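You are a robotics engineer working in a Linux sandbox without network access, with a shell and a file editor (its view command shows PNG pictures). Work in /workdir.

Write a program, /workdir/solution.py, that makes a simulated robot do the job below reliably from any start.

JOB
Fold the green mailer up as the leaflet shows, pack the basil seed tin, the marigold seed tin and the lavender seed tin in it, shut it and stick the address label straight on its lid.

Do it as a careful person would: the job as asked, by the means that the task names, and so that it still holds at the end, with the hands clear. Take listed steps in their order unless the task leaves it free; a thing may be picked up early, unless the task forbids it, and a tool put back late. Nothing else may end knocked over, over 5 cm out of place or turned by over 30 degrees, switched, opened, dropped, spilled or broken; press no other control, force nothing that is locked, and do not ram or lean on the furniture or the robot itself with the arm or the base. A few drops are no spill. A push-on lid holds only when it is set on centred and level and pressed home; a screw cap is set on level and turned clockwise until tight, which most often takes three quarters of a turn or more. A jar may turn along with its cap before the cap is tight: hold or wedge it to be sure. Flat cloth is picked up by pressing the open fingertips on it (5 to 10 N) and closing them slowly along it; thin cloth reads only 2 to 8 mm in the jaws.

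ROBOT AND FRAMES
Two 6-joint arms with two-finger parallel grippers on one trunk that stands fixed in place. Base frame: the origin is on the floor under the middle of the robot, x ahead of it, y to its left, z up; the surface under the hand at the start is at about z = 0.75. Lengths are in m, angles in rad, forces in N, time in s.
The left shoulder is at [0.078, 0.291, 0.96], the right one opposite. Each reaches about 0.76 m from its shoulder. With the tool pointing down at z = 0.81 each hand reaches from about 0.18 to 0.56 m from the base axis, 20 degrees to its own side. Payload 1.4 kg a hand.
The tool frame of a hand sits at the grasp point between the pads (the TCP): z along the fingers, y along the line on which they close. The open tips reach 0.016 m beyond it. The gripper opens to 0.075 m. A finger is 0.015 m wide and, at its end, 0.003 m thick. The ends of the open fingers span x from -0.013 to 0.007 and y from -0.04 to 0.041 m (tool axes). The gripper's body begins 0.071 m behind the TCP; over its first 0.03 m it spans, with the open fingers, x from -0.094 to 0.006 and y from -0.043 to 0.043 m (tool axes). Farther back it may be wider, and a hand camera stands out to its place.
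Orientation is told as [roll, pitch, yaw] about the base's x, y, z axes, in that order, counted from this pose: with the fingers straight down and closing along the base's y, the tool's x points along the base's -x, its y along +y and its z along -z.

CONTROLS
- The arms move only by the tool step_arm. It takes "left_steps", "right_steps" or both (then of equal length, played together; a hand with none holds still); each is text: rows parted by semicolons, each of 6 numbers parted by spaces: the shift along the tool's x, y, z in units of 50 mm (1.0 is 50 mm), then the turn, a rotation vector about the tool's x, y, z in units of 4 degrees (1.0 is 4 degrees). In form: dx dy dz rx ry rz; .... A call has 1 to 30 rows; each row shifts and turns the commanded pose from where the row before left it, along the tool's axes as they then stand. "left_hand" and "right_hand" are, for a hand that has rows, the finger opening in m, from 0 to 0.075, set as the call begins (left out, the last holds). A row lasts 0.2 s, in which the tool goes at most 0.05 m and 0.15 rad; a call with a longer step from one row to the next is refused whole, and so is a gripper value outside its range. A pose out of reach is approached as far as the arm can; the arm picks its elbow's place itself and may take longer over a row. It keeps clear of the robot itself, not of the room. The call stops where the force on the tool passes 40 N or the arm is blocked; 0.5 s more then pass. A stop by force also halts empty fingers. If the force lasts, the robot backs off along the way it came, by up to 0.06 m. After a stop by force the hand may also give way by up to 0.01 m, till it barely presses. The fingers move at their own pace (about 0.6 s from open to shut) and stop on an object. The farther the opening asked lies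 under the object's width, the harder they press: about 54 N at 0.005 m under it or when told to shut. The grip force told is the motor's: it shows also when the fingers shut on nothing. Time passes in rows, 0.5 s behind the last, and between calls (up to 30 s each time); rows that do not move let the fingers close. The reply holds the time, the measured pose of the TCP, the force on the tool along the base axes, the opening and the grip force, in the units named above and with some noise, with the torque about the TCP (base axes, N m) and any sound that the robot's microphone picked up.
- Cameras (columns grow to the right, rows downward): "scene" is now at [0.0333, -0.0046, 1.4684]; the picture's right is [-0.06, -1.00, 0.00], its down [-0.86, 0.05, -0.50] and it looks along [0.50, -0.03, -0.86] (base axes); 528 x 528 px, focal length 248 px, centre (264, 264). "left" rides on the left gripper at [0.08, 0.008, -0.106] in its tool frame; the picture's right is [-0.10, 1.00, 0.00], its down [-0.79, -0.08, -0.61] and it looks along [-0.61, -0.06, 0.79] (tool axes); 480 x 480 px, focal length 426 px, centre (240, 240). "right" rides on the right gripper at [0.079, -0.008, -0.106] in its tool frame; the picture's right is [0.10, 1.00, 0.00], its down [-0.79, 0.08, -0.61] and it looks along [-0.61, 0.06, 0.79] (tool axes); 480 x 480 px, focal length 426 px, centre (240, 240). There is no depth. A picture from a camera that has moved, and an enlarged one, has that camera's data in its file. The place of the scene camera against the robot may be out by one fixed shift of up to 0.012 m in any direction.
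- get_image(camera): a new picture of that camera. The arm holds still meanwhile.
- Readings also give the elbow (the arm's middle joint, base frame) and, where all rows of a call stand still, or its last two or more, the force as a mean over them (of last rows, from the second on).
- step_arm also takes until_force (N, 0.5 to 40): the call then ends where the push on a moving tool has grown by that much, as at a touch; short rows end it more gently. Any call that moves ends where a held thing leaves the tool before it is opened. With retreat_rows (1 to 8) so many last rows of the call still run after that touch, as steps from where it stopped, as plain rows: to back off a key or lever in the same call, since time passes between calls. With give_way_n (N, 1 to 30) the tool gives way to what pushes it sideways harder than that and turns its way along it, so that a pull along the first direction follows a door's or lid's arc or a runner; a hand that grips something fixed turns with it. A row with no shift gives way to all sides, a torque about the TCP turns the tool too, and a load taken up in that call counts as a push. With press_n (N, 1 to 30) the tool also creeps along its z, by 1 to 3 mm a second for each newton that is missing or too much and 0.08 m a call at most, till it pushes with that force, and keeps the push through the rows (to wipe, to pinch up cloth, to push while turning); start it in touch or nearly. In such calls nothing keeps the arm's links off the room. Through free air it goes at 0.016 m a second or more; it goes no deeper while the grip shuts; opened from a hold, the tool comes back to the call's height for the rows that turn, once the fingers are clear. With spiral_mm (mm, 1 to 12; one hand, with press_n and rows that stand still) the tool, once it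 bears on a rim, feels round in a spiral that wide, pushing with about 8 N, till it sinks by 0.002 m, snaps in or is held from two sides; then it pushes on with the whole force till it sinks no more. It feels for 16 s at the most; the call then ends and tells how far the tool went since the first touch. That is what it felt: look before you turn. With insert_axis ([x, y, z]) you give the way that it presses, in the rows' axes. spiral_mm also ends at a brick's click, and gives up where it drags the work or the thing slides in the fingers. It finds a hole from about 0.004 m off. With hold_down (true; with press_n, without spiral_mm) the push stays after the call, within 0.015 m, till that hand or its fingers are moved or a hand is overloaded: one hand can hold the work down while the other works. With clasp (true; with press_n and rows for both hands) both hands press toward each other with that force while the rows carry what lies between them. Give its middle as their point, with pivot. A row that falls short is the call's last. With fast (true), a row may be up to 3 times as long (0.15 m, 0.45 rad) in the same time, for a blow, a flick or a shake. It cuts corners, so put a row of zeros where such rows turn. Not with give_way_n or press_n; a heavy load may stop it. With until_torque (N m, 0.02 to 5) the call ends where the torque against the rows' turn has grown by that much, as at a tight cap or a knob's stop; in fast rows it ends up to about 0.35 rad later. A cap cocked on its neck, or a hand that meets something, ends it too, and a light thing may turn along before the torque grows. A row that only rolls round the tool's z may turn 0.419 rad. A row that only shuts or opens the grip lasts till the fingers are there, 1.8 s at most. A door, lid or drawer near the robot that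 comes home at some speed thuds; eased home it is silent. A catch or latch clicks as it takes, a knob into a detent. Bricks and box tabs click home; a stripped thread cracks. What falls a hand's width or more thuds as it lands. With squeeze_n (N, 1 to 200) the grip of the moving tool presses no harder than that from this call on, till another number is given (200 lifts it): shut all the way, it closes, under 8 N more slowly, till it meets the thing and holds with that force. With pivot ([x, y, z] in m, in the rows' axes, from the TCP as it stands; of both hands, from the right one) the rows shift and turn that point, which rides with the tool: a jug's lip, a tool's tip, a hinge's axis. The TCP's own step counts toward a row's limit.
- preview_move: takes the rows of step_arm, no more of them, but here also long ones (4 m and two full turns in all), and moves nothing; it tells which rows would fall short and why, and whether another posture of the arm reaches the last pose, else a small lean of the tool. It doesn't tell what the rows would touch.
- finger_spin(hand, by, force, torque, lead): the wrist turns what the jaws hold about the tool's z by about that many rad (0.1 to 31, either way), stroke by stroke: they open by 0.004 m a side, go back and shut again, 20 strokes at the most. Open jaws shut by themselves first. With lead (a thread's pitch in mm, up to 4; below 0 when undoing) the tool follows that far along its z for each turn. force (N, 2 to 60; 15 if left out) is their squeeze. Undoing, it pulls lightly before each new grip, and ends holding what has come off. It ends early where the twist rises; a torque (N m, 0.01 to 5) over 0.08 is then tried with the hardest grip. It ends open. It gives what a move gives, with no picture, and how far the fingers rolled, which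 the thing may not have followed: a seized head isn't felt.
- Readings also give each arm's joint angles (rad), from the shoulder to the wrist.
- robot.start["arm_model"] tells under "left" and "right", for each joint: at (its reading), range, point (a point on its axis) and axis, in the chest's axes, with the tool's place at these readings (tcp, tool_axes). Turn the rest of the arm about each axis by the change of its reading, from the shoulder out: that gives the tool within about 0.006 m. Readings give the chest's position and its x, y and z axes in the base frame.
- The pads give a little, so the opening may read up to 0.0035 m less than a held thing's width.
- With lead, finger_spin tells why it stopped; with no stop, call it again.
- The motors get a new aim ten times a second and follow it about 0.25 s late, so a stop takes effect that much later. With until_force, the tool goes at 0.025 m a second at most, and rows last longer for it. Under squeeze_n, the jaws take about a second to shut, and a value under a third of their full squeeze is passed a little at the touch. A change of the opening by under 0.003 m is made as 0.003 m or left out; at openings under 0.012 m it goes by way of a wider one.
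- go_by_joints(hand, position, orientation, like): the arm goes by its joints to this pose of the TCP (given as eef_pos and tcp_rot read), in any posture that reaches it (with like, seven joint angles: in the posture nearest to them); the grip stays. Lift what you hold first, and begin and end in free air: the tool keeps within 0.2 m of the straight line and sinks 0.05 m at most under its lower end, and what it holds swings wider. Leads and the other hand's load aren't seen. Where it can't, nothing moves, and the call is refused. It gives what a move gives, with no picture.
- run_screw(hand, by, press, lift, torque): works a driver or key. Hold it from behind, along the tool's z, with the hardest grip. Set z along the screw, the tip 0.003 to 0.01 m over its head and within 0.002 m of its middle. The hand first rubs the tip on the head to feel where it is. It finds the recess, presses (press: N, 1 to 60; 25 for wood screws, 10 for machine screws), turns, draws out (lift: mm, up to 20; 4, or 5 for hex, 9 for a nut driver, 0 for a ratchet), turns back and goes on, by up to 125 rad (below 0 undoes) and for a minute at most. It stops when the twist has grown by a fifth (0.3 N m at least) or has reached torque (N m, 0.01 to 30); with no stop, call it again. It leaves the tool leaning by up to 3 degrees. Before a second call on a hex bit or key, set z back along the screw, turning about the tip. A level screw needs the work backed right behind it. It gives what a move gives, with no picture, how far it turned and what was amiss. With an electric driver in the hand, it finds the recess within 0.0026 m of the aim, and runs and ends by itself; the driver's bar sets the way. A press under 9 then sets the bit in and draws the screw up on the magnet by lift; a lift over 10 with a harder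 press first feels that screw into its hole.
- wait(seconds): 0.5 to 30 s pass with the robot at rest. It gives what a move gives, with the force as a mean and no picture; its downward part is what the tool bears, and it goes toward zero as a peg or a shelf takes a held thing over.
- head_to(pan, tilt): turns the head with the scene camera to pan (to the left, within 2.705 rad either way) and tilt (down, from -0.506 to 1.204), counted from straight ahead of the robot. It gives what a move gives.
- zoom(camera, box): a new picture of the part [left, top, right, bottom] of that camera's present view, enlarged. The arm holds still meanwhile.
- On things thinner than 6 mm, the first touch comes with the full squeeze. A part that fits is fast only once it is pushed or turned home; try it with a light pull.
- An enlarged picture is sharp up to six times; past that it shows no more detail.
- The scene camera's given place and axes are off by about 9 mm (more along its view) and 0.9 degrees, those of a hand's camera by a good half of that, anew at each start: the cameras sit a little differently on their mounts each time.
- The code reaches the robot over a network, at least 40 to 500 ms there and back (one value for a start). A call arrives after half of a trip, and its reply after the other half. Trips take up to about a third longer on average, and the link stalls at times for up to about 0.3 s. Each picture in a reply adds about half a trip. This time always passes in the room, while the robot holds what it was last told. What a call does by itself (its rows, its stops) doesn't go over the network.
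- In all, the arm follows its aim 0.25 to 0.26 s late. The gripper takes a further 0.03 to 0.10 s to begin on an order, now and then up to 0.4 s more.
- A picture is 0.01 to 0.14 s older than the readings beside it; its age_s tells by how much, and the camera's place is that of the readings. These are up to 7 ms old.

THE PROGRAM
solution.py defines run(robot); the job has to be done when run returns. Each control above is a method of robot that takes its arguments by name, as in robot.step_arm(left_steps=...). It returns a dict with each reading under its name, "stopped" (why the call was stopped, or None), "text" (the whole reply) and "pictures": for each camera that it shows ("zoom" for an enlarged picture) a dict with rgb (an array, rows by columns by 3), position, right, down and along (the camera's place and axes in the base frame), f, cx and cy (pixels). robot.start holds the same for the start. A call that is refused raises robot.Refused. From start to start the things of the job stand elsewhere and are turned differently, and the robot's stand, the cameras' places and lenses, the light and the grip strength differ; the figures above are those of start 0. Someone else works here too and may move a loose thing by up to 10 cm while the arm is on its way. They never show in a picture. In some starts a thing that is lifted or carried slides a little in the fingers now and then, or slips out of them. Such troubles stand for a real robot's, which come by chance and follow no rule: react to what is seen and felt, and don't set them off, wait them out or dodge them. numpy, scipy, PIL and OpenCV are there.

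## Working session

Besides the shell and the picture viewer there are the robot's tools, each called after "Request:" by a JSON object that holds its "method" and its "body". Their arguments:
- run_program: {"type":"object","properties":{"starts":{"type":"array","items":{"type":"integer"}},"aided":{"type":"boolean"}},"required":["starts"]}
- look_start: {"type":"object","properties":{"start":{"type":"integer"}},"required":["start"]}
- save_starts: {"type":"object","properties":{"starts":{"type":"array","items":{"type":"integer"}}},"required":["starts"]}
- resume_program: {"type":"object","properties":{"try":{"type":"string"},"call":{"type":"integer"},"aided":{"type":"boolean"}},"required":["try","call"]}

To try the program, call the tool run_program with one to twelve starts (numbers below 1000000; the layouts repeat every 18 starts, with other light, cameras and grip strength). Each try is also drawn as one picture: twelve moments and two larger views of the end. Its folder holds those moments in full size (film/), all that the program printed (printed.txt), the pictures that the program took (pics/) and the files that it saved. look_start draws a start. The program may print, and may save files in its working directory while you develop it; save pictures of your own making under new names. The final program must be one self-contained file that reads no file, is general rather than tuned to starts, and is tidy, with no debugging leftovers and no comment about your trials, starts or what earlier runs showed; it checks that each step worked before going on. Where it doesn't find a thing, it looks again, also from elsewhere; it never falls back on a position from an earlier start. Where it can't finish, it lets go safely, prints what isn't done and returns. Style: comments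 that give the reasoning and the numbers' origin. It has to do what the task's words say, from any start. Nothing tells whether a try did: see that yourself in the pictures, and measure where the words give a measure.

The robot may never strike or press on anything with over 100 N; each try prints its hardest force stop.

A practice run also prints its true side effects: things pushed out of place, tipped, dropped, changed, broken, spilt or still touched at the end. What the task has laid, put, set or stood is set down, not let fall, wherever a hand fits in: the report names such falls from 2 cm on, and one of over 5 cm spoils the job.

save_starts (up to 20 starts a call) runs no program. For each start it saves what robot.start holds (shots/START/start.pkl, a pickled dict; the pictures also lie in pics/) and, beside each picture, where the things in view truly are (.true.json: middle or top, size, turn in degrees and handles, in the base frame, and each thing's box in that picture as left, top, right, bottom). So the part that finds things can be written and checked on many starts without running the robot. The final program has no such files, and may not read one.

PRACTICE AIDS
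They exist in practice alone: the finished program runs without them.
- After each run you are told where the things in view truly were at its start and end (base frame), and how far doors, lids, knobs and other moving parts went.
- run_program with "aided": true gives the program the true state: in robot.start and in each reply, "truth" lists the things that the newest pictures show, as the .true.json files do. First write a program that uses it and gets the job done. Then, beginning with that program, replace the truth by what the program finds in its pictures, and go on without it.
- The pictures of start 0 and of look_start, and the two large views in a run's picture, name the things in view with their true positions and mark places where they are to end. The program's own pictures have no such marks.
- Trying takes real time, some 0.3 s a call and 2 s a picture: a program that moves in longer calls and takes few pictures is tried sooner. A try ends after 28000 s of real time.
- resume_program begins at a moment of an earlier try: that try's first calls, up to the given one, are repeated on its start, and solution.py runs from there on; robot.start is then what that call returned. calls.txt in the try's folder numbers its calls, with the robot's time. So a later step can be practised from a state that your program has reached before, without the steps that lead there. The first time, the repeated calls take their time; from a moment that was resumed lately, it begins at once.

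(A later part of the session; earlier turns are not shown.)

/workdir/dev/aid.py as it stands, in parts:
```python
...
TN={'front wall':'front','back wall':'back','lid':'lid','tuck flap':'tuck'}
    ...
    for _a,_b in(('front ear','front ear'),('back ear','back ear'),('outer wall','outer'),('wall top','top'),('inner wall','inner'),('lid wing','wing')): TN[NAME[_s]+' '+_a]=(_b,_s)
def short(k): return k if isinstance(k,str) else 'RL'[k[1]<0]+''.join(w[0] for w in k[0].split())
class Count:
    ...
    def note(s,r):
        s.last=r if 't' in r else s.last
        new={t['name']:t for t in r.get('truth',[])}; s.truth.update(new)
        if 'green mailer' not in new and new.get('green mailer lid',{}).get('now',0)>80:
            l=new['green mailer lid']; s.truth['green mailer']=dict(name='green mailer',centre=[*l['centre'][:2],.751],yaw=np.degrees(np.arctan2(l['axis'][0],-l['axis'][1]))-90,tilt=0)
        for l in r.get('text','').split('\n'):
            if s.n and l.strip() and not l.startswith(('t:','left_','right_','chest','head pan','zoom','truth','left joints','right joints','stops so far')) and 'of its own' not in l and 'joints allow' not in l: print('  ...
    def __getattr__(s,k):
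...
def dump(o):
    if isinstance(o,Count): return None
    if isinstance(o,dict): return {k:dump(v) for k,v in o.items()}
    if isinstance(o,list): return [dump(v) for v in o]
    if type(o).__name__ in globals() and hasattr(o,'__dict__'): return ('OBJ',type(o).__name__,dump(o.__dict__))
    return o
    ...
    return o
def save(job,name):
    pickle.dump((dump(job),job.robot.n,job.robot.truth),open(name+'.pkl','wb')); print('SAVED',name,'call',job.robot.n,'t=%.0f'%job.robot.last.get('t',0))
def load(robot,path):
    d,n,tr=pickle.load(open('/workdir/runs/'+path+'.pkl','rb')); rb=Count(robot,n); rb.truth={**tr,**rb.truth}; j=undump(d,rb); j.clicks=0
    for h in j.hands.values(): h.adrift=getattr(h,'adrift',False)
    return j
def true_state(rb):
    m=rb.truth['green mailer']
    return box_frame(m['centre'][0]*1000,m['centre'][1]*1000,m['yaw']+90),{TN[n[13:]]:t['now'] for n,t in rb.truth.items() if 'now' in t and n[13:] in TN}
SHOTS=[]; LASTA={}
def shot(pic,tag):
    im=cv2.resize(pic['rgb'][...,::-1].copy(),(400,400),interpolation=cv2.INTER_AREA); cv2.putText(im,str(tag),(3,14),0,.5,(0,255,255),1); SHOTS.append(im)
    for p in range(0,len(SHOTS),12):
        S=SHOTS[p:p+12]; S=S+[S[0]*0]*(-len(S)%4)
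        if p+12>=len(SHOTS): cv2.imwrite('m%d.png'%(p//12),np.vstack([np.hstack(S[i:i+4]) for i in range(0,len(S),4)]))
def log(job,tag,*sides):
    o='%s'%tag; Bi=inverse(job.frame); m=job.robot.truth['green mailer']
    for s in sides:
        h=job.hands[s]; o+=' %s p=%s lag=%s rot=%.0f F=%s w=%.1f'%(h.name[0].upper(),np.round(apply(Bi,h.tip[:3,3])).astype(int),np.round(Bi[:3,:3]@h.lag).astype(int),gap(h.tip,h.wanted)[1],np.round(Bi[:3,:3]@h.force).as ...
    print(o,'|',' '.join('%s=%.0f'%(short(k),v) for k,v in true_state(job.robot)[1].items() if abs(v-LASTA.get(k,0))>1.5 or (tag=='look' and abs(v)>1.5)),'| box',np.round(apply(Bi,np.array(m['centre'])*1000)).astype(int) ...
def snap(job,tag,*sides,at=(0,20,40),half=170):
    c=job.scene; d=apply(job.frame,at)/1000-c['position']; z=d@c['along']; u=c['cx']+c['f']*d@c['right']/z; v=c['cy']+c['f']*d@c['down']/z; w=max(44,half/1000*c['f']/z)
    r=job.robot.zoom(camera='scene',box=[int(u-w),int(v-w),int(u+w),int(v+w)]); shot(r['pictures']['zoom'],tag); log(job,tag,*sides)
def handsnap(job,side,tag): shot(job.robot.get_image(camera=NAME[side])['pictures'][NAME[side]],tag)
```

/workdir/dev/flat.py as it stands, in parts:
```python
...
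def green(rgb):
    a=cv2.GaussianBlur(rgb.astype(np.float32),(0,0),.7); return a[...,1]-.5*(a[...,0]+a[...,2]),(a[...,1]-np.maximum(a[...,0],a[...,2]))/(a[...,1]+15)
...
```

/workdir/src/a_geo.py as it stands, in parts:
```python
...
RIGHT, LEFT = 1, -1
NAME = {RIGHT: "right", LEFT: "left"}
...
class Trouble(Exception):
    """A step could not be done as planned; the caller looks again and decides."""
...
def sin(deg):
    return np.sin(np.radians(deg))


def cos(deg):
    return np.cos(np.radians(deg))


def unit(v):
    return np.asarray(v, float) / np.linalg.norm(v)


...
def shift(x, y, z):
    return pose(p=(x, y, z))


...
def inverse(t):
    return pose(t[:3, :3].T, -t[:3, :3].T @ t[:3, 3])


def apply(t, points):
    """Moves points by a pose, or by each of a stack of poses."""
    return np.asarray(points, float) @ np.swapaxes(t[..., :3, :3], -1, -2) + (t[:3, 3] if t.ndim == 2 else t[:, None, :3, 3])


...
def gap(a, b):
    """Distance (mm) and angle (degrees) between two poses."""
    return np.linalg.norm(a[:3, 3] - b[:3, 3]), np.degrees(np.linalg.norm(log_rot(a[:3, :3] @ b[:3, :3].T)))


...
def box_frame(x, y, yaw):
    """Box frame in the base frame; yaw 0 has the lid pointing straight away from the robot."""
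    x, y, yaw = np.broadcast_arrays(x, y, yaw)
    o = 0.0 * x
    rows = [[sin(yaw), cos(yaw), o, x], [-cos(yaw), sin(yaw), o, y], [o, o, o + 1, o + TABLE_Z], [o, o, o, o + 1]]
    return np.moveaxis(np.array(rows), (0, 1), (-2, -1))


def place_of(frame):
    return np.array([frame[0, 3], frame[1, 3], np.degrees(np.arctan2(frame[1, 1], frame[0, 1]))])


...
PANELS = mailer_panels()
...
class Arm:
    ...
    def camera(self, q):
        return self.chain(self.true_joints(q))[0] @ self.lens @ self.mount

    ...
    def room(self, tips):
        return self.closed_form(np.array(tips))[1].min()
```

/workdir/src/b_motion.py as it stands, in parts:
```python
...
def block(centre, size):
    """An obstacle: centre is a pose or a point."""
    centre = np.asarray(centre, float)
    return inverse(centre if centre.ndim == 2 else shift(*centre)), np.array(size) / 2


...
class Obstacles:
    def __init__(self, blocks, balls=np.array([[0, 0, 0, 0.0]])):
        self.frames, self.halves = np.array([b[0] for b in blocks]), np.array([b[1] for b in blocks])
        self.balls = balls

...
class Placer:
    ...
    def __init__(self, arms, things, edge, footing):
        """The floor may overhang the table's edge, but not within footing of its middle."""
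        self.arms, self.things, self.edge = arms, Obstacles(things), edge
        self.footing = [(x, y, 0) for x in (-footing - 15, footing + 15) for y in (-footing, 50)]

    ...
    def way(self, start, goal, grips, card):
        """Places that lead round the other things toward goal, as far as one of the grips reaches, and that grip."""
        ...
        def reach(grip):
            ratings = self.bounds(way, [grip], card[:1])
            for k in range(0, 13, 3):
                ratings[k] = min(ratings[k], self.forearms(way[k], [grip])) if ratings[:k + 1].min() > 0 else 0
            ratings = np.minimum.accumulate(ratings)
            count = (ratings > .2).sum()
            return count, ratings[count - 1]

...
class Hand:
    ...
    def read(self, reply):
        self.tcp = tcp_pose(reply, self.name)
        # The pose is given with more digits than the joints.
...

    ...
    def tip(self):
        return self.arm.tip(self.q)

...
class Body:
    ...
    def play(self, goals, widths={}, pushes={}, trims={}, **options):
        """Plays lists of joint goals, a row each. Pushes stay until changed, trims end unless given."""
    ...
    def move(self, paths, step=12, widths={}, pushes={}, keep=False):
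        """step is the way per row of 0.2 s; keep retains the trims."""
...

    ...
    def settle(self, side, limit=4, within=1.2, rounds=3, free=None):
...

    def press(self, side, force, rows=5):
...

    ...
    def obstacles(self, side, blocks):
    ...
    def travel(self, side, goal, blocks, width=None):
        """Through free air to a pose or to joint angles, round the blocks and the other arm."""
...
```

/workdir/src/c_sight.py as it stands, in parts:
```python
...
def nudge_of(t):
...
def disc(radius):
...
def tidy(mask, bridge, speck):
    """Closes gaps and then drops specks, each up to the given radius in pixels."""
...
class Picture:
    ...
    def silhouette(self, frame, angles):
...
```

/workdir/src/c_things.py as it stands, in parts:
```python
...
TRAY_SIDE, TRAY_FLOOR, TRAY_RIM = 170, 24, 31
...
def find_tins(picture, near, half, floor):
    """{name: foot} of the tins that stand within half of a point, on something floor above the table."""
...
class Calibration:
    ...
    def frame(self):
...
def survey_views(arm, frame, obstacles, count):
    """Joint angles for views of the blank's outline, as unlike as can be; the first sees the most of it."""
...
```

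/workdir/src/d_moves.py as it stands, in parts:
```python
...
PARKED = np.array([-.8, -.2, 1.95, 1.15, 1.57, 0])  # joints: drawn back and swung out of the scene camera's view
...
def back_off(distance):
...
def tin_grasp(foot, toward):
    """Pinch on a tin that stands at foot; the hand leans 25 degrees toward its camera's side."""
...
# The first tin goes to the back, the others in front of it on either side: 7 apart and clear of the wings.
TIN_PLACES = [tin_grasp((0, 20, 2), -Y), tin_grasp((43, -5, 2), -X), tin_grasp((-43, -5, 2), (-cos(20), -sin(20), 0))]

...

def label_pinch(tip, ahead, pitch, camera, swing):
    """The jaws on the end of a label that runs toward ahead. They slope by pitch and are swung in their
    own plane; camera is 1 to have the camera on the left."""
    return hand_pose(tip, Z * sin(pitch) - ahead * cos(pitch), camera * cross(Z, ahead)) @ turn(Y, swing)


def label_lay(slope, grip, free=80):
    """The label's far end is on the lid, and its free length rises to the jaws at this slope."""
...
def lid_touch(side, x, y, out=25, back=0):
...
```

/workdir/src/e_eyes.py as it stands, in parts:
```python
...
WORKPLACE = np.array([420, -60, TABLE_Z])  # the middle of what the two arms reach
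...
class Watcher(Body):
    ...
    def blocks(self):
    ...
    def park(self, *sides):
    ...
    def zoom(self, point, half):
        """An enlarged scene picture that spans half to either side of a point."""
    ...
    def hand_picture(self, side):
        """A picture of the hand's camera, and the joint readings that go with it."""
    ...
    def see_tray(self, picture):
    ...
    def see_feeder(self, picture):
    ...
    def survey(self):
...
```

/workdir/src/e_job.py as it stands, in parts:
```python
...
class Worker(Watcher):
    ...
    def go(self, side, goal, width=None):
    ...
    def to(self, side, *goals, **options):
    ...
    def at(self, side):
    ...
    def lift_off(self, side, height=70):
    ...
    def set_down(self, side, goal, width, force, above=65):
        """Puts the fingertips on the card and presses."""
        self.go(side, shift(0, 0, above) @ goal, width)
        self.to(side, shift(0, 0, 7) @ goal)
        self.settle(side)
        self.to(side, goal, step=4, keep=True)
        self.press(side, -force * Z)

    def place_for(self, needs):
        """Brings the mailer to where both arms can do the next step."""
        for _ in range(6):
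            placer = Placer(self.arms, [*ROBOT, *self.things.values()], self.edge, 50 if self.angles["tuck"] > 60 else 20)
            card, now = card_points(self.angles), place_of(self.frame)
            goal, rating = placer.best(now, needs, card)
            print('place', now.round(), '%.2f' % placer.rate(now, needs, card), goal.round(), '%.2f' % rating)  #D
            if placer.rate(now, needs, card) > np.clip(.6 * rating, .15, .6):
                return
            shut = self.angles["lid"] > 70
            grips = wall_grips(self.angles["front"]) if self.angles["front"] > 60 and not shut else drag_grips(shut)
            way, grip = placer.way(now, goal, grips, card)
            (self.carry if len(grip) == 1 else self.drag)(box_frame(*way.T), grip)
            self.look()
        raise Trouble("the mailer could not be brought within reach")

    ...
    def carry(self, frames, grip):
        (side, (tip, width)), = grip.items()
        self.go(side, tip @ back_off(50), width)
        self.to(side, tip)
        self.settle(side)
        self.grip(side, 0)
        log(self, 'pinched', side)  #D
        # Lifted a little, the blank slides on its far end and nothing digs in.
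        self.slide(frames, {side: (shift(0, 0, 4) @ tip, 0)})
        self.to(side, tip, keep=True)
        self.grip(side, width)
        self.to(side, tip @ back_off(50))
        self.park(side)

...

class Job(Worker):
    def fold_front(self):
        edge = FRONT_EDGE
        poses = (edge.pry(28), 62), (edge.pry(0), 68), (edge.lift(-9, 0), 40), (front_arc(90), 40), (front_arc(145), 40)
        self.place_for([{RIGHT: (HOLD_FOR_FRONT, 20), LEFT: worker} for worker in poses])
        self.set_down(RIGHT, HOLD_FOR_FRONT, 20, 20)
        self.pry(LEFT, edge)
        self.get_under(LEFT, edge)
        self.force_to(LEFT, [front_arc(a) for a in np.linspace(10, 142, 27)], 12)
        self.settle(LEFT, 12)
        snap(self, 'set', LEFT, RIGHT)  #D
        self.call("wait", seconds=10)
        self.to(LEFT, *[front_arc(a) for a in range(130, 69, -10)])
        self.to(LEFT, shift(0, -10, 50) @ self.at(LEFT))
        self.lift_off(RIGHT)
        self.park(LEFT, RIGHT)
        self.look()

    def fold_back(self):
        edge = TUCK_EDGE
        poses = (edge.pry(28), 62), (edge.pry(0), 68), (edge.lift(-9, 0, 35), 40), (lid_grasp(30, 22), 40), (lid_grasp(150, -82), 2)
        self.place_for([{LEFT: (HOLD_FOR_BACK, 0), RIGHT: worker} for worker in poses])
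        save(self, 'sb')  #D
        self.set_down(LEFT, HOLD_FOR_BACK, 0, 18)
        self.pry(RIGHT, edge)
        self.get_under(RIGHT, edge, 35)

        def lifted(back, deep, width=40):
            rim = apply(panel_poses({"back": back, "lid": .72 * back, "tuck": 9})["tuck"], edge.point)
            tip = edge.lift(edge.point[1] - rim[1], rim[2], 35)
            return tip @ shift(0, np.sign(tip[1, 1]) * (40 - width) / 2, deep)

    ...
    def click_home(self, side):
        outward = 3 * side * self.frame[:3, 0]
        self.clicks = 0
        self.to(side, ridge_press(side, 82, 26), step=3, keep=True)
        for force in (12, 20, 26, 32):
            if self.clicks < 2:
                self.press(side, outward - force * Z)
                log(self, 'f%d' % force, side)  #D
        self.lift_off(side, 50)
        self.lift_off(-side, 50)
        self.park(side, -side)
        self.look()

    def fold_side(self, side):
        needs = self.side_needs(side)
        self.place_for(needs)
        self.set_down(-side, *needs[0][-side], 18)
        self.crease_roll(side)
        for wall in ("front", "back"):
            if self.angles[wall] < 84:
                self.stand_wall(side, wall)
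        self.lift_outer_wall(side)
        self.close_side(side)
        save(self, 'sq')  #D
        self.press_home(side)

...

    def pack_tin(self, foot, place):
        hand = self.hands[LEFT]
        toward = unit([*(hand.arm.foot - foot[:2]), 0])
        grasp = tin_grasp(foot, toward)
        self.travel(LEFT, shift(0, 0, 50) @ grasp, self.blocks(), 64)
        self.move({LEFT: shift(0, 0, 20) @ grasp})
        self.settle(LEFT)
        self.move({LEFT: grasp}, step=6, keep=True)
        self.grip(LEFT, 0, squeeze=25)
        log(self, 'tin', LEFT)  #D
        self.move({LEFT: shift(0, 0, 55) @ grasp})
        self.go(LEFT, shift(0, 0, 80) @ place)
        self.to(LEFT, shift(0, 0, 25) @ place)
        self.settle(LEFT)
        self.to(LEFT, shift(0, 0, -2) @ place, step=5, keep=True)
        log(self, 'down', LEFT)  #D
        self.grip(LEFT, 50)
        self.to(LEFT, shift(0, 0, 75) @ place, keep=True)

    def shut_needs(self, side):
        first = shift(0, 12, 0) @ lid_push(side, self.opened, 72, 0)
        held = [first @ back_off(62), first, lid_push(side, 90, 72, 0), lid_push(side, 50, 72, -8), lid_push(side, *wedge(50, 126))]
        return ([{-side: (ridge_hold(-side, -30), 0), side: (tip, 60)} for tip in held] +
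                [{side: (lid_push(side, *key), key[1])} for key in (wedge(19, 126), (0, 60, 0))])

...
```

```bash
cd /workdir; cat >> src/e_eyes.py <<'EOF'

    def view_mailer(self):
        self.watched = apply(self.frame, (0, 50, 40)), 270
        picture = self.zoom(*self.watched)
        self.was_green = cv2.dilate(picture.green.astype(np.uint8), disc(6 * picture.scale(self.watched[0]))) > 0
        return picture

    def glance(self):
        """Someone may move the mailer while a hand is on its way. The arms hide some green, but add none."""
        picture = self.zoom(*self.watched)
        scale = picture.scale(self.watched[0])
        near = cv2.dilate(picture.silhouette(self.frame, self.angles).astype(np.uint8), disc(40 * scale)) > 0
        area = tidy(picture.green & near & ~self.was_green, 0, 1.5).sum() / scale ** 2
        glancelog(self, area)  #D
        if area > 250:
            raise Trouble("the mailer has been moved")
EOF
python3 - <<'EOF'
p='/workdir/src/e_job.py'; s=open(p).read()
s=s.replace('''        self.go(side, shift(0, 0, above) @ goal, width)
        self.to(side, shift(0, 0, 7) @ goal)
''','''        self.go(side, shift(0, 0, above) @ goal, width)
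        if not self.hands[-side].push.any():
            self.glance()
        self.to(side, shift(0, 0, 7) @ goal)
''')
s=s.replace('''        self.go(side, tip @ back_off(50), width)
        self.to(side, tip)
        self.settle(side)
''','''        self.go(side, tip @ back_off(50), width)
        self.glance()
        self.to(side, tip)
        self.settle(side)
''')
# looks at the end of steps are made by the main loop
import re
head,tail=s.split('class Job(Worker):')
tail=re.sub(r'\n        self\.look\(\)(?=\n|$)','',tail)
tail=tail.replace('''        self.lift_off(RIGHT)
        self.park(LEFT, RIGHT)''','''        self.angles["front"] = 86
        self.lift_off(RIGHT)
        self.park(LEFT, RIGHT)''')
tail=tail.replace("        save(self, 'sb')  #D\n","").replace("        save(self, 'sq')  #D\n","")
a=tail.index('    def pack_tin('); b=tail.index('    def shut_needs(')
tail=tail[:a]+'''    def find_tin(self, name):
        self.see_tray(self.zoom(WORKPLACE, 580))
        found = find_tins(self.zoom(self.tray[:3, 3] + TRAY_RIM * Z, 130), self.tray[:3, 3], 90, TRAY_FLOOR)
        if name not in found:
            raise Trouble(f"the {name} tin is not in view")
        return found[name]

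    def pack_tin(self, name):
        hand, place = self.hands[LEFT], TIN_PLACES[name]
        self.place_for([{LEFT: (shift(0, 0, z) @ tip, 50)} for tip in TIN_PLACES.values() for z in (0, 75)])
        foot = self.find_tin(name)
        grasp = tin_grasp(foot, unit([*(hand.arm.foot - foot[:2]), 0]))
        self.travel(LEFT, shift(0, 0, 50) @ grasp, self.blocks(), 64)
        self.move({LEFT: shift(0, 0, 20) @ grasp})
        self.settle(LEFT)
        self.move({LEFT: grasp}, step=6, keep=True)
        self.grip(LEFT, 0, squeeze=25)
        tinlog(self, 'tin', name)  #D
        self.move({LEFT: shift(0, 0, 55) @ grasp})
        self.go(LEFT, shift(0, 0, 75) @ place)
        self.to(LEFT, shift(0, 0, 25) @ place)
        self.settle(LEFT)
        tinlog(self, 'above', name)  #D
        self.to(LEFT, shift(0, 0, -2) @ place, step=5, keep=True)
        tinlog(self, 'down', name)  #D
        self.grip(LEFT, 50)
        self.to(LEFT, shift(0, 0, 75) @ place, keep=True)
        tinlog(self, 'left', name)  #D
        self.park(LEFT)

'''+tail[b:]
tail=tail.replace('''        self.clicks = 0
        for force in (10, 20, 28):
            if not self.clicks:
                self.press(side, -force * Z)
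                log(self, 'f%d' % force, side)  #D
''','''        self.press(side, -12 * Z)
        log(self, 'pressed', side)  #D
''')
tail=tail.rstrip('\n')+'''

    def stick_label(self):
        """The label's far end is put on the lid first, and the rest is lowered onto it."""
        def laid(slope):
            return label_lay(slope, grip)

        self.see_feeder(self.zoom(WORKPLACE, 580))
        ahead, peel = self.label[:3, 0], [(0, 0), (4, 20), (22, 50), (35, 110)]

        def taking(grip):
            grasp = label_pinch(apply(self.label, (-32, 0, 2)), ahead, *grip)
            return [grasp @ back_off(60)] + [shift(*(up * Z - back * ahead)) @ grasp for back, up in peel]

        grip = max(LABEL_GRIPS, key=lambda grip: min(self.arms[RIGHT].room(taking(grip)), .3))
        self.place_for([{RIGHT: (laid(45), 2)}, {RIGHT: (laid(3), 2), LEFT: (lid_touch(LEFT, 0, 25), 0)}, {RIGHT: (laid(3) @ back_off(50), 12)}])
        before, grasp, *lifting = taking(grip)
        self.travel(RIGHT, before, self.blocks(), 30)
        self.move({RIGHT: grasp @ back_off(12)})
        self.settle(RIGHT)
        self.move({RIGHT: grasp}, step=6, keep=True)
        self.grip(RIGHT, 0)
        self.move({RIGHT: lifting}, step=8)
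        lablog(self, 'lifted %s' % (grip,))  #D
        self.go(RIGHT, shift(0, 0, 50) @ laid(47))
        lablog(self, 'above')  #D
        self.to(RIGHT, shift(0, 0, 15) @ laid(47))
        self.settle(RIGHT)
        for slope in (47, 35, 22, 14, 9):
            self.to(RIGHT, laid(slope), step=5, keep=True)
            self.settle(RIGHT, 2, rounds=1)
        lablog(self, 'laid')  #D
        self.labelled = True
        self.go(LEFT, shift(0, 0, 40) @ lid_touch(LEFT, 0, 12), 0)
        self.reach(LEFT, lid_touch(LEFT, 0, 12))
        self.press(LEFT, -10 * Z)
        self.grip(RIGHT, 14)
        self.to(RIGHT, *[shift(0, -way, .3 * way) @ laid(9) for way in (8, 20, 40)], step=6)
        self.to(RIGHT, self.at(RIGHT) @ back_off(40))
        self.park(RIGHT)
        for y in (36, -12, -38):
            self.lift_off(LEFT, 15)
            self.to(LEFT, shift(0, 0, 15) @ lid_touch(LEFT, 0, y), lid_touch(LEFT, 0, y), step=8)
            self.press(LEFT, -8 * Z)
        self.lift_off(LEFT, 40)
        self.park(LEFT)
        lablog(self, 'done')  #D

    def duties(self):
        """The steps in the leaflet's order: what is to be done, whether it is, and the method with its arguments."""
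        angles, shut = self.angles, self.opened < 5
        yield "fold up the front wall", angles["front"] > 68, self.fold_front
        yield "fold up the back wall", angles["back"] > 68, self.fold_back
        for side in (RIGHT, LEFT):
            for wall in ("front", "back"):
                yield f"fold in the {NAME[side]} {wall} ear", angles[wall + " ear", side] > 75, self.fold_ear, side, wall
        for side in (RIGHT, LEFT):
            yield f"roll over the {NAME[side]} side wall", angles["top", side] + angles["inner", side] > 172, self.fold_side, side
        for side in (LEFT, RIGHT):
            yield f"fold in the {NAME[side]} wing", shut or angles["wing", side] > 72, self.fold_wing, side
        yield "fold in the tuck", shut or angles["tuck"] > 65, self.fold_tuck, RIGHT
        for name in TIN_PLACES:
            yield f"pack the {name} tin", name in self.packed, self.pack_tin, name
        yield "shut the lid", shut, self.shut, RIGHT
        yield "stick on the label", self.labelled, self.stick_label

    def withdraw(self):
        """Lets go and backs out the way the fingers went in; a hand that holds the mailer down goes last."""
        for side, hand in sorted(self.hands.items(), key=lambda item: np.linalg.norm(item[1].push)):
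            if np.abs(hand.q - PARKED).max() < .1:
                continue
            self.play({side: [hand.q] * 4}, {side: min(hand.width + 12, 75)}, {side: 0 * Z}, squeeze_n=200)
            for goal in (shift(0, 0, 10) @ hand.tip @ back_off(55), shift(0, 0, 45) @ hand.tip):
                try:
                    self.move({side: goal})
                    break
                except Trouble:
                    continue
        self.look(parked=False)
        self.park(RIGHT, LEFT)

    def work(self):
        """Does the first step that is not done, looks at what came of it, and so on."""
        tries = {}
        while True:
            self.look()
            what, _, step, *arguments = next((duty for duty in self.duties() if not duty[1]), (None, None, None))
            if not what:
                return
            tries[what] = tries.get(what, 0) + 1
            if tries[what] > MAX_TRIES:
                raise Trouble(f"could not {what}")
            begin(self, what)  #D
            try:
                step(*arguments)
            except Trouble as trouble:
                print(f"While trying to {what}: {trouble}")
                log(self, 'TROUBLE %s' % trouble, RIGHT, LEFT)  #D
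                self.withdraw()
'''
s=head+'class Job(Worker):\n    def __init__(self, robot):\n        super().__init__(robot)\n        self.packed, self.labelled = {}, False\n'+tail
open(p,'w').write(s)
p='/workdir/src/d_moves.py'; s=open(p).read()
s=s.replace('''TIN_PLACES = [tin_grasp((0, 20, 2), -Y), tin_grasp((43, -5, 2), -X), tin_grasp((-43, -5, 2), (-cos(20), -sin(20), 0))]''','''TIN_PLACES = {"basil": tin_grasp((0, 20, 2), -Y), "marigold": tin_grasp((43, -5, 2), -X),
              "lavender": tin_grasp((-43, -5, 2), (-cos(20), -sin(20), 0))}''')
s=s.replace('''

def label_pinch(''','''LABEL_GRIPS = [(40, 1, 0), (45, 1, 0), (40, 1, 10), (45, 1, 10), (40, 1, 20)]  # pitch, camera and swing, the best first


def label_pinch(''')
open(p,'w').write(s)
EOF
cat > dev/mk.sh <<'EOF'
#!/bin/bash
cd /workdir; cat src/a_geo.py src/b_motion.py src/c_sight.py src/c_things.py src/d_moves.py src/e_eyes.py src/e_job.py dev/aid.py "$@" > solution.py; python3 -m py_compile solution.py
EOF
cp dev/aid.py dev/aid_old.py
python3 - <<'EOF'
p='/workdir/dev/aid.py'; s=open(p).read()
a=s.index('def true_state')
s=s[:a].replace("print('   SAYS',s.n,l[:260])","say('   SAYS',s.n,l[:260])")
s=s.replace("def short(k)","def say(*a): print(*a,file=open('log.txt','a'))\ndef short(k)")
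s=s.replace("print('SAVED',name,'call',job.robot.n,'t=%.0f'%job.robot.last.get('t',0))","say('SAVED',name,'call',job.robot.n,'t=%.0f'%job.robot.last.get('t',0))")
s+='''def true_state(rb):
    m=rb.truth['green mailer']
    return box_frame(m['centre'][0]*1000,m['centre'][1]*1000,m['yaw']+90),{**dict.fromkeys(PANELS,0),**{TN[n[13:]]:t['now'] for n,t in rb.truth.items() if 'now' in t and n[13:] in TN}}
def gauge(job): return getattr(job,'G',np.eye(4))
def truly(job,name): return apply(gauge(job),np.array(job.robot.truth[name]['centre'])*1000)
def aided(job): return 'green mailer' in job.robot.truth
SHOTS=[]; LASTA={}; DATA=[]
def shot(pic,tag):
    im=cv2.resize(pic['rgb'][...,::-1].copy(),(400,400),interpolation=cv2.INTER_AREA); cv2.putText(im,str(tag),(3,14),0,.5,(0,255,255),1); SHOTS.append(im)
    p=(len(SHOTS)-1)//12*12; S=SHOTS[p:p+12]; S=S+[S[0]*0]*(-len(S)%4); say('   [m%d #%d]'%(p//12,len(SHOTS)-p))
    cv2.imwrite('m%d.jpg'%(p//12),np.vstack([np.hstack(S[i:i+4]) for i in range(0,len(S),4)]))
def angs(a,ref={}): return ' '.join('%s=%.0f'%(short(k),v) for k,v in a.items() if abs(v-ref.get(k,0))>1.5)
def log(job,tag,*sides):
    o='%s'%tag; Bi=inverse(job.frame)
    for s in sides:
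        h=job.hands[s]; o+=' %s p=%s lag=%s rot=%.0f F=%s w=%.1f'%(h.name[0].upper(),np.round(apply(Bi,h.tip[:3,3])).astype(int),np.round(Bi[:3,:3]@h.lag).astype(int),gap(h.tip,h.wanted)[1],np.round(Bi[:3,:3]@h.force).astype(int),h.width)
    if aided(job):
        F,a=true_state(job.robot); F=gauge(job)@F
        o+=' | '+angs(a,{} if tag=='look' else LASTA)+' | box %s %.0f tilt %s'%(np.round(apply(Bi,F[:3,3])[:2]).astype(int),place_of(F)[2]-place_of(job.frame)[2],job.robot.truth['green mailer']['tilt']); LASTA.update({k:v for k,v in a.items() if abs(v-LASTA.get(k,0))>1.5})
    say(o)
def snap(job,tag,*sides,at=(0,20,40),half=170):
    job.zoom(apply(job.frame,at),half); shot(job.last,tag); log(job,tag,*sides)
def handsnap(job,side,tag): job.hand_picture(side); shot(job.last,tag)
def keep(job,kind,**more):
    d=dict(job.last); d['rgb']=cv2.imencode('.png',d['rgb'])[1]; d.pop('truth',0)
    e=dict(kind=kind,data=d,scene=job.calibration.scene,frame=job.frame,angles=dict(job.angles),doing=getattr(job,'doing',''),G=gauge(job),truth=dict(job.robot.truth),**more)
    pickle.dump(e,open('data.pkl','ab'))
def callog(job,side,picture,q,fit):
    keep(job,'cal',side=side,q=q,fit=fit,hq=job.hands[side].q,lead=job.hands[side].lead)
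    say('cal',side,None if not fit else nudge_of(inverse(job.frame)@picture.place@inverse(fit[0])).round(1))
def glancelog(job,area):
    keep(job,'glance',area=area); log(job,'glance %.0f'%area)
def tinlog(job,tag,name):
    if tag in('tin','left'): job.zoom(job.hands[LEFT].tip[:3,3],130); shot(job.last,tag)
    log(job,tag,LEFT)
    if aided(job) and name+' seed tin' in job.robot.truth:
        t=truly(job,name+' seed tin'); say('     tin in box',apply(inverse(job.frame),t).round(),'in hand',apply(inverse(job.hands[LEFT].tip),t).round(),job.robot.truth[name+' seed tin']['tilt'])
def lablog(job,tag):
    job.hand_picture(RIGHT); keep(job,'labelhand',tag=tag,tip=job.hands[RIGHT].tip,cam=job.arms[RIGHT].camera(job.hands[RIGHT].q)); shot(job.last,tag)
    if not tag.startswith('lifted'): snap(job,tag,RIGHT,at=(0,0,60),half=110); keep(job,'labelscene',tag=tag,tip=job.hands[RIGHT].tip)
    if aided(job):
        t=job.robot.truth['address label']; F=gauge(job)@true_state(job.robot)[0]
        say('     label',apply(inverse(F),truly(job,'address label')).round(),'yaw',round(t['yaw']+90-place_of(true_state(job.robot)[0])[2]),'tilt',t['tilt'],t['foot_top_z'])
def begin(job,what):
    job.doing=what; say('=====',what); job.nb=getattr(job,'nb',0)+1; save(job,'s%d'%job.nb)
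'''
s=s.replace("    if isinstance(o,Count): return None\n","    if isinstance(o,Count): return None\n")
s=s.replace("def save(job,name):\n","def save(job,name):\n    job.last=None\n")
s=s.replace("    if isinstance(o,list): return [dump(v) for v in o]","    if isinstance(o,list): return [dump(v) for v in o]")
s=s.replace("    for h in j.hands.values(): h.adrift=getattr(h,'adrift',False)\n","    j.arms={sd:h.arm for sd,h in j.hands.items()}; j.calibration.arms=j.arms; rb.start=pickle.load(open('/workdir/runs/'+path.split('/')[0]+'/start.pkl','rb')); pickle.dump(rb.start,open('start.pkl','wb'))\n")
open(p,'w').write(s)
EOF
sed -i "s/print('place'/say('place'/; s/print('felt'.*#D/say('felt', x, y)  #D/" src/e_job.py
cat > dev/z1.py <<'EOF'
MAX_TRIES=2
class Exp(Job):
    def look(s,parked=True):
        if parked: s.view_mailer(); keep(s,'look'); shot(s.last,'look')
        log(s,'look'); F,s.angles=true_state(s.robot); s.frame=s.G@F
        for n in TIN_PLACES:
            if n+' seed tin' in s.robot.truth and (np.abs(apply(inverse(s.frame),truly(s,n+' seed tin')))<(80,50,30)).all(): s.packed[n]=1
def run(robot):
    pickle.dump(robot.start,open('start.pkl','wb'))
    j=Exp(Count(robot,0)); t=time.time(); j.survey()
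    F,_=true_state(j.robot); j.G=j.frame@inverse(F)
    say('gauge',(place_of(j.frame)-place_of(F)).round(1),'edge',j.edge,'tray',(j.tray[:3,3]-truly(j,'seed tin tray')).round(),'label',(j.label[:3,3]-truly(j,'address label')).round(),'%.0fs'%(time.time()-t))
    for a in j.arms.values(): say((a.offset*1000).round(1),(a.sag*1000).round(1),nudge_of(a.mount).round(1))
    save(j,'cal')
    if CAL_ONLY: return
    try: j.work()
    except Trouble as e: print('GAVE UP',e)
EOF
echo "CAL_ONLY=True" > dev/opt.py; dev/mk.sh dev/z1.py dev/opt.py; python3 - <<'EOF'
exec(open('/workdir/solution.py').read())
import time
st=pickle.load(open('/workdir/shots/3/start.pkl','rb'))
class R: start=st
j=Job(R); j.frame=box_frame(420,-100,-20); j.table=block((820,0,700),(1000,3000,100))
for h in j.hands.values(): h.q=PARKED
t=time.time(); v=survey_views(j.arms[1],j.frame,j.obstacles(1,j.blocks()),14); print(v.round(2),time.time()-t)
EOF
```

```text
[[-0.14  0.25  2.33  0.43  0.74 -1.04]
 [ 0.58  0.15  2.5  -0.33  1.46 -0.68]
 [ 1.07 -0.58  2.66  0.45  2.15 -1.49]
 [ 0.49 -0.14  2.3   0.88  1.53 -1.23]
 [ 0.5   0.33  1.56  1.23  1.71 -0.95]
 [ 0.78  0.83  0.87  1.09  1.9  -1.45]
 [ 1.2   0.32  1.78  0.67  2.31 -1.63]
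 [ 0.2   1.1   0.88  0.76  0.81 -1.71]
 [ 0.56  0.38  2.15  0.3   2.43  1.6 ]
 [ 0.55  0.76  1.05  1.16  1.34  1.81]
 [-0.3   0.57  1.5   1.09  0.93  1.8 ]
 [ 0.35  0.49  1.98  0.35  1.17  1.77]
 [ 1.02  0.97  1.05  1.2   2.4   1.7 ]
 [ 0.36 -0.81  2.62  0.53  1.57  1.78]] 0.9439675807952881
```

Request:
{"method": "run_program", "body": {"starts": [27,35,40,29], "aided": true}}

```text
start 27: the program ran to its end; ended at 195 s after 100 calls; force stops 0; side effects: none; picture: runs/074_start27/film.png
truly, at the start (base frame, m): green mailer middle [0.296, -0.103, 0.751], turned -72.0 degrees; basil seed tin middle [0.317, 0.255, 0.782], turned -85.0 degrees; green mailer inside top [0.3, -0.102, 0.752], turned -72.0 degrees; marigold seed tin middle [0.323, 0.179, 0.782], turned -85.0 degrees; lavender seed tin middle [0.393, 0.261, 0.782], turned -85.0 degrees; address label middle [0.373, -0.427, 0.825], turned -90.0 degrees; green mailer right outer wall middle [0.331, -0.209, 0.751], turned to -0.0 degrees (shut 90.0, open 0.0); green mailer front wall middle [0.222, -0.128, 0.751], turned to 0.0 degrees (shut 90.0, open 0.0); green mailer right front ear middle [0.256, -0.229, 0.751], turned to -0.0 degrees (shut 90.0, open 0.0); green mailer right wall top middle [0.339, -0.234, 0.751], turned to 0.0 degrees (shut 90.0, open 0.0); green mailer back wall middle [0.37, -0.078, 0.751], turned to -0.0 degrees (shut 90.0, open 0.0); green mailer right back ear middle [0.402, -0.18, 0.751], turned to 0.0 degrees (shut 90.0, open 0.0); green mailer right inner wall middle [0.348, -0.26, 0.751], turned to 0.0 degrees (shut 90.0, open 0.0); tomato seed tin middle [0.399, 0.186, 0.782], turned -85.0 degrees; seed tin tray middle [0.358, 0.22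, 0.765], turned -85.0 degrees; green mailer left outer wall middle [0.261, 0.002, 0.751], turned to -0.0 degrees (shut 90.0, open 0.0)
truly, at the end (base frame, m): green mailer middle [0.296, -0.103, 0.751], turned -72.0 degrees; basil seed tin middle [0.317, 0.255, 0.782], turned -85.0 degrees; green mailer inside top [0.3, -0.102, 0.752], turned -72.0 degrees; marigold seed tin middle [0.323, 0.179, 0.782], turned -85.0 degrees; lavender seed tin middle [0.393, 0.261, 0.782], turned -85.0 degrees; address label middle [0.373, -0.427, 0.825], turned -90.0 degrees; label feeder middle [0.408, -0.427, 0.787], turned -90.0 degrees; green mailer right front ear middle [0.256, -0.229, 0.751], turned to -0.0 degrees (shut 90.0, open 0.0); green mailer right inner wall middle [0.348, -0.26, 0.751], turned to 0.0 degrees (shut 90.0, open 0.0); green mailer right wall top middle [0.339, -0.234, 0.751], turned to 0.0 degrees (shut 90.0, open 0.0); seed tin tray middle [0.358, 0.22, 0.765], turned -85.0 degrees; green mailer right outer wall middle [0.331, -0.209, 0.751], turned to -0.0 degrees (shut 90.0, open 0.0); calculator zero key middle [0.466, -0.644, 0.766], slid to -0.0 (shut 0.0, open 0.002); label roll middle [0.525, 0.4, 0.772], turned 180.0 degrees; tomato seed tin middle [0.399, 0.186, 0.782], turned -85.0 degrees; calculator point key middle [0.466, -0.668, 0.766], slid to -0.0 (shut 0.0, open 0.002)
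truly, parts that move: green mailer right outer wall turns from 90 (shut) to 0 (open) degrees: -0 at the start, -0 to -0 on the way, -0 at the end; green mailer front wall turns from 90 (shut) to 0 (open) degrees: 0 at the start, 0 to 0 on the way, 0 at the end; green mailer right front ear turns from 90 (shut) to 0 (open) degrees: -0 at the start, -0 to -0 on the way, -0 at the end; green mailer right wall top turns from 90 (shut) to 0 (open) degrees: 0 at the start, 0 to 0 on the way, 0 at the end; green mailer back wall turns from 90 (shut) to 0 (open) degrees: -0 at the start, -0 to -0 on the way, -0 at the end; green mailer right back ear turns from 90 (shut) to 0 (open) degrees: 0 at the start, 0 to 0 on the way, 0 at the end; green mailer right inner wall turns from 90 (shut) to 0 (open) degrees: 0 at the start, 0 to 0 on the way, 0 at the end; green mailer left outer wall turns from 90 (shut) to 0 (open) degrees: -0 at the start, -0 to -0 on the way, -0 at the end

start 35: the program ran to its end; ended at 183 s after 100 calls; force stops 0; side effects: none; picture: runs/074_start35/film.png
truly, at the start (base frame, m): green mailer middle [0.482, -0.14, 0.751], turned -115.0 degrees; basil seed tin middle [0.507, 0.204, 0.782], turned -86.0 degrees; green mailer inside top [0.486, -0.142, 0.752], turned -115.0 degrees; marigold seed tin middle [0.512, 0.128, 0.782], turned -86.0 degrees; lavender seed tin middle [0.583, 0.21, 0.782], turned -86.0 degrees; address label middle [0.574, -0.47, 0.825], turned -90.0 degrees; green mailer right front ear middle [0.367, -0.204, 0.751], turned to -0.0 degrees (shut 90.0, open 0.0); green mailer front wall middle [0.412, -0.107, 0.751], turned to 0.0 degrees (shut 90.0, open 0.0); green mailer right outer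 wall middle [0.435, -0.241, 0.751], turned to -0.0 degrees (shut 90.0, open 0.0); green mailer right wall top middle [0.423, -0.265, 0.751], turned to 0.0 degrees (shut 90.0, open 0.0); green mailer right inner wall middle [0.412, -0.29, 0.751], turned to 0.0 degrees (shut 90.0, open 0.0); green mailer left front ear middle [0.459, -0.011, 0.751], turned to -0.0 degrees (shut 90.0, open 0.0); green mailer right back ear middle [0.506, -0.27, 0.751], turned to 0.0 degrees (shut 90.0, open 0.0); green mailer back wall middle [0.553, -0.174, 0.751], turned to -0.0 degrees (shut 90.0, open 0.0); green mailer left outer wall middle [0.53, -0.04, 0.751], turned to -0.0 degrees (shut 90.0, open 0.0); green mailer left wall top middle [0.542, -0.015, 0.751], turned to 0.0 degrees (shut 90.0, open 0.0)
truly, at the end (base frame, m): green mailer middle [0.482, -0.14, 0.751], turned -115.0 degrees; basil seed tin middle [0.507, 0.204, 0.782], turned -86.0 degrees; green mailer inside top [0.486, -0.142, 0.752], turned -115.0 degrees; marigold seed tin middle [0.512, 0.128, 0.782], turned -86.0 degrees; lavender seed tin middle [0.583, 0.21, 0.782], turned -86.0 degrees; address label middle [0.574, -0.47, 0.825], turned -90.0 degrees; green mailer right inner wall middle [0.412, -0.29, 0.751], turned to 0.0 degrees (shut 90.0, open 0.0); green mailer right wall top middle [0.423, -0.265, 0.751], turned to 0.0 degrees (shut 90.0, open 0.0); green mailer right front ear middle [0.367, -0.204, 0.751], turned to -0.0 degrees (shut 90.0, open 0.0); green mailer right outer wall middle [0.435, -0.241, 0.751], turned to -0.0 degrees (shut 90.0, open 0.0); green mailer right back ear middle [0.506, -0.27, 0.751], turned to 0.0 degrees (shut 90.0, open 0.0); label feeder middle [0.61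, -0.47, 0.787], turned -90.0 degrees
truly, parts that move: green mailer right front ear turns from 90 (shut) to 0 (open) degrees: -0 at the start, -0 to -0 on the way, -0 at the end; green mailer front wall turns from 90 (shut) to 0 (open) degrees: 0 at the start, 0 to 0 on the way, 0 at the end; green mailer right outer wall turns from 90 (shut) to 0 (open) degrees: -0 at the start, -0 to -0 on the way, -0 at the end; green mailer right wall top turns from 90 (shut) to 0 (open) degrees: 0 at the start, 0 to 0 on the way, 0 at the end; green mailer right inner wall turns from 90 (shut) to 0 (open) degrees: 0 at the start, 0 to 0 on the way, 0 at the end; green mailer left front ear turns from 90 (shut) to 0 (open) degrees: -0 at the start, -0 to -0 on the way, -0 at the end; green mailer right back ear turns from 90 (shut) to 0 (open) degrees: 0 at the start, 0 to 0 on the way, 0 at the end; green mailer back wall turns from 90 (shut) to 0 (open) degrees: -0 at the start, -0 to -0 on the way, -0 at the end

start 40: the program ran to its end; ended at 183 s after 100 calls; force stops 0; side effects: none; picture: runs/074_start40/film.png
truly, at the start (base frame, m): green mailer middle [0.336, -0.229, 0.751], turned -111.0 degrees; basil seed tin middle [0.356, 0.179, 0.782], turned -90.0 degrees; green mailer inside top [0.339, -0.23, 0.752], turned -111.0 degrees; marigold seed tin middle [0.356, 0.103, 0.782], turned -90.0 degrees; lavender seed tin middle [0.432, 0.18, 0.782], turned -90.0 degrees; address label middle [0.424, -0.52, 0.825], turned -90.0 degrees; green mailer right outer wall middle [0.296, -0.332, 0.751], turned to -0.0 degrees (shut 90.0, open 0.0); green mailer right wall top middle [0.286, -0.358, 0.751], turned to 0.0 degrees (shut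 90.0, open 0.0); green mailer right back ear middle [0.369, -0.356, 0.751], turned to 0.0 degrees (shut 90.0, open 0.0); green mailer right front ear middle [0.226, -0.3, 0.751], turned to -0.0 degrees (shut 90.0, open 0.0); green mailer right inner wall middle [0.276, -0.383, 0.751], turned to 0.0 degrees (shut 90.0, open 0.0); green mailer back wall middle [0.409, -0.257, 0.751], turned to -0.0 degrees (shut 90.0, open 0.0); green mailer front wall middle [0.263, -0.201, 0.751], turned to 0.0 degrees (shut 90.0, open 0.0); green mailer right lid wing middle [0.448, -0.375, 0.751], turned to 0.0 degrees (shut 90.0, open 0.0); green mailer lid middle [0.481, -0.285, 0.751], turned to -0.0 degrees (shut 90.0, open 0.0); green mailer left outer wall middle [0.376, -0.125, 0.751], turned to -0.0 degrees (shut 90.0, open 0.0)
truly, at the end (base frame, m): green mailer middle [0.336, -0.229, 0.751], turned -111.0 degrees; basil seed tin middle [0.356, 0.179, 0.782], turned -90.0 degrees; green mailer inside top [0.339, -0.23, 0.752], turned -111.0 degrees; marigold seed tin middle [0.356, 0.103, 0.782], turned -90.0 degrees; lavender seed tin middle [0.432, 0.18, 0.782], turned -90.0 degrees; address label middle [0.424, -0.52, 0.825], turned -90.0 degrees; green mailer right inner wall middle [0.276, -0.383, 0.751], turned to 0.0 degrees (shut 90.0, open 0.0); green mailer right wall top middle [0.286, -0.358, 0.751], turned to 0.0 degrees (shut 90.0, open 0.0); green mailer right outer wall middle [0.296, -0.332, 0.751], turned to -0.0 degrees (shut 90.0, open 0.0); green mailer right front ear middle [0.226, -0.3, 0.751], turned to -0.0 degrees (shut 90.0, open 0.0); green mailer right back ear middle [0.369, -0.356, 0.751], turned to 0.0 degrees (shut 90.0, open 0.0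); label feeder middle [0.46, -0.52, 0.787], turned -90.0 degrees; green mailer right lid wing middle [0.448, -0.375, 0.751], turned to 0.0 degrees (shut 90.0, open 0.0); green mailer front wall middle [0.263, -0.201, 0.751], turned to 0.0 degrees (shut 90.0, open 0.0); green mailer back wall middle [0.409, -0.257, 0.751], turned to -0.0 degrees (shut 90.0, open 0.0); green mailer lid middle [0.481, -0.285, 0.751], turned to -0.0 degrees (shut 90.0, open 0.0)
truly, parts that move: green mailer right outer wall turns from 90 (shut) to 0 (open) degrees: -0 at the start, -0 to -0 on the way, -0 at the end; green mailer right wall top turns from 90 (shut) to 0 (open) degrees: 0 at the start, 0 to 0 on the way, 0 at the end; green mailer right back ear turns from 90 (shut) to 0 (open) degrees: 0 at the start, 0 to 0 on the way, 0 at the end; green mailer right front ear turns from 90 (shut) to 0 (open) degrees: -0 at the start, -0 to -0 on the way, -0 at the end; green mailer right inner wall turns from 90 (shut) to 0 (open) degrees: 0 at the start, 0 to 0 on the way, 0 at the end; green mailer back wall turns from 90 (shut) to 0 (open) degrees: -0 at the start, -0 to -0 on the way, -0 at the end; green mailer front wall turns from 90 (shut) to 0 (open) degrees: 0 at the start, 0 to 0 on the way, 0 at the end; green mailer right lid wing turns from 90 (shut) to 0 (open) degrees: 0 at the start, 0 to 0 on the way, 0 at the end

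start 29: the program ran to its end; ended at 208 s after 101 calls; force stops 0; side effects: none; picture: runs/074_start29/film.png
truly, at the start (base frame, m): green mailer middle [0.358, 0.045, 0.751], turned -72.0 degrees; basil seed tin middle [0.364, 0.418, 0.782], turned -90.0 degrees; green mailer inside top [0.362, 0.046, 0.752], turned -72.0 degrees; marigold seed tin middle [0.364, 0.342, 0.782], turned -90.0 degrees; lavender seed tin middle [0.44, 0.418, 0.782], turned -90.0 degrees; address label middle [0.424, -0.32, 0.825], turned -90.0 degrees; green mailer front wall middle [0.284, 0.02, 0.751], turned to 0.0 degrees (shut 90.0, open 0.0); green mailer right front ear middle [0.319, -0.08, 0.751], turned to -0.0 degrees (shut 90.0, open 0.0); green mailer right outer wall middle [0.393, -0.06, 0.751], turned to -0.0 degrees (shut 90.0, open 0.0); green mailer left front ear middle [0.252, 0.122, 0.751], turned to -0.0 degrees (shut 90.0, open 0.0); green mailer right wall top middle [0.402, -0.086, 0.751], turned to 0.0 degrees (shut 90.0, open 0.0); green mailer right inner wall middle [0.41, -0.112, 0.751], turned to 0.0 degrees (shut 90.0, open 0.0); green mailer left outer wall middle [0.323, 0.15, 0.751], turned to -0.0 degrees (shut 90.0, open 0.0); green mailer back wall middle [0.433, 0.07, 0.751], turned to -0.0 degrees (shut 90.0, open 0.0); green mailer left inner wall middle [0.306, 0.202, 0.751], turned to 0.0 degrees (shut 90.0, open 0.0); green mailer right back ear middle [0.465, -0.032, 0.751], turned to 0.0 degrees (shut 90.0, open 0.0)
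truly, at the end (base frame, m): green mailer middle [0.358, 0.045, 0.751], turned -72.0 degrees; basil seed tin middle [0.364, 0.418, 0.782], turned -90.0 degrees; green mailer inside top [0.362, 0.046, 0.752], turned -72.0 degrees; marigold seed tin middle [0.364, 0.342, 0.782], turned -90.0 degrees; lavender seed tin middle [0.44, 0.418, 0.782], turned -90.0 degrees; address label middle [0.424, -0.32, 0.825], turned -90.0 degrees; seed tin tray middle [0.402, 0.38, 0.765], turned -90.0 degrees; tomato seed tin middle [0.44, 0.342, 0.782], turned -90.0 degrees; label feeder middle [0.46, -0.32, 0.787], turned -90.0 degrees; green mailer left inner wall middle [0.306, 0.202, 0.751], turned to 0.0 degrees (shut 90.0, open 0.0); grey mouse scroll wheel middle [0.367, -0.726, 0.777], turned to 0.0 degrees (shut 0.0, open 360.0); calculator zero key middle [0.516, -0.544, 0.766], slid to -0.0 (shut 0.0, open 0.002); calculator point key middle [0.516, -0.568, 0.766], slid to -0.0 (shut 0.0, open 0.002); green mailer left wall top middle [0.315, 0.176, 0.751], turned to 0.0 degrees (shut 90.0, open 0.0); grey mouse middle [0.35, -0.75, 0.769], turned 145.0 degrees; calculator equals key middle [0.516, -0.592, 0.766], slid to -0.0 (shut 0.0, open 0.002)
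truly, parts that move: green mailer front wall turns from 90 (shut) to 0 (open) degrees: 0 at the start, 0 to 0 on the way, 0 at the end; green mailer right front ear turns from 90 (shut) to 0 (open) degrees: -0 at the start, -0 to -0 on the way, -0 at the end; green mailer right outer wall turns from 90 (shut) to 0 (open) degrees: -0 at the start, -0 to -0 on the way, -0 at the end; green mailer left front ear turns from 90 (shut) to 0 (open) degrees: -0 at the start, -0 to -0 on the way, -0 at the end; green mailer right wall top turns from 90 (shut) to 0 (open) degrees: 0 at the start, 0 to 0 on the way, 0 at the end; green mailer right inner wall turns from 90 (shut) to 0 (open) degrees: 0 at the start, 0 to 0 on the way, 0 at the end; green mailer left outer wall turns from 90 (shut) to 0 (open) degrees: -0 at the start, -0 to -0 on the way, -0 at the end; green mailer back wall turns from 90 (shut) to 0 (open) degrees: -0 at the start, -0 to -0 on the way, -0 at the end
```

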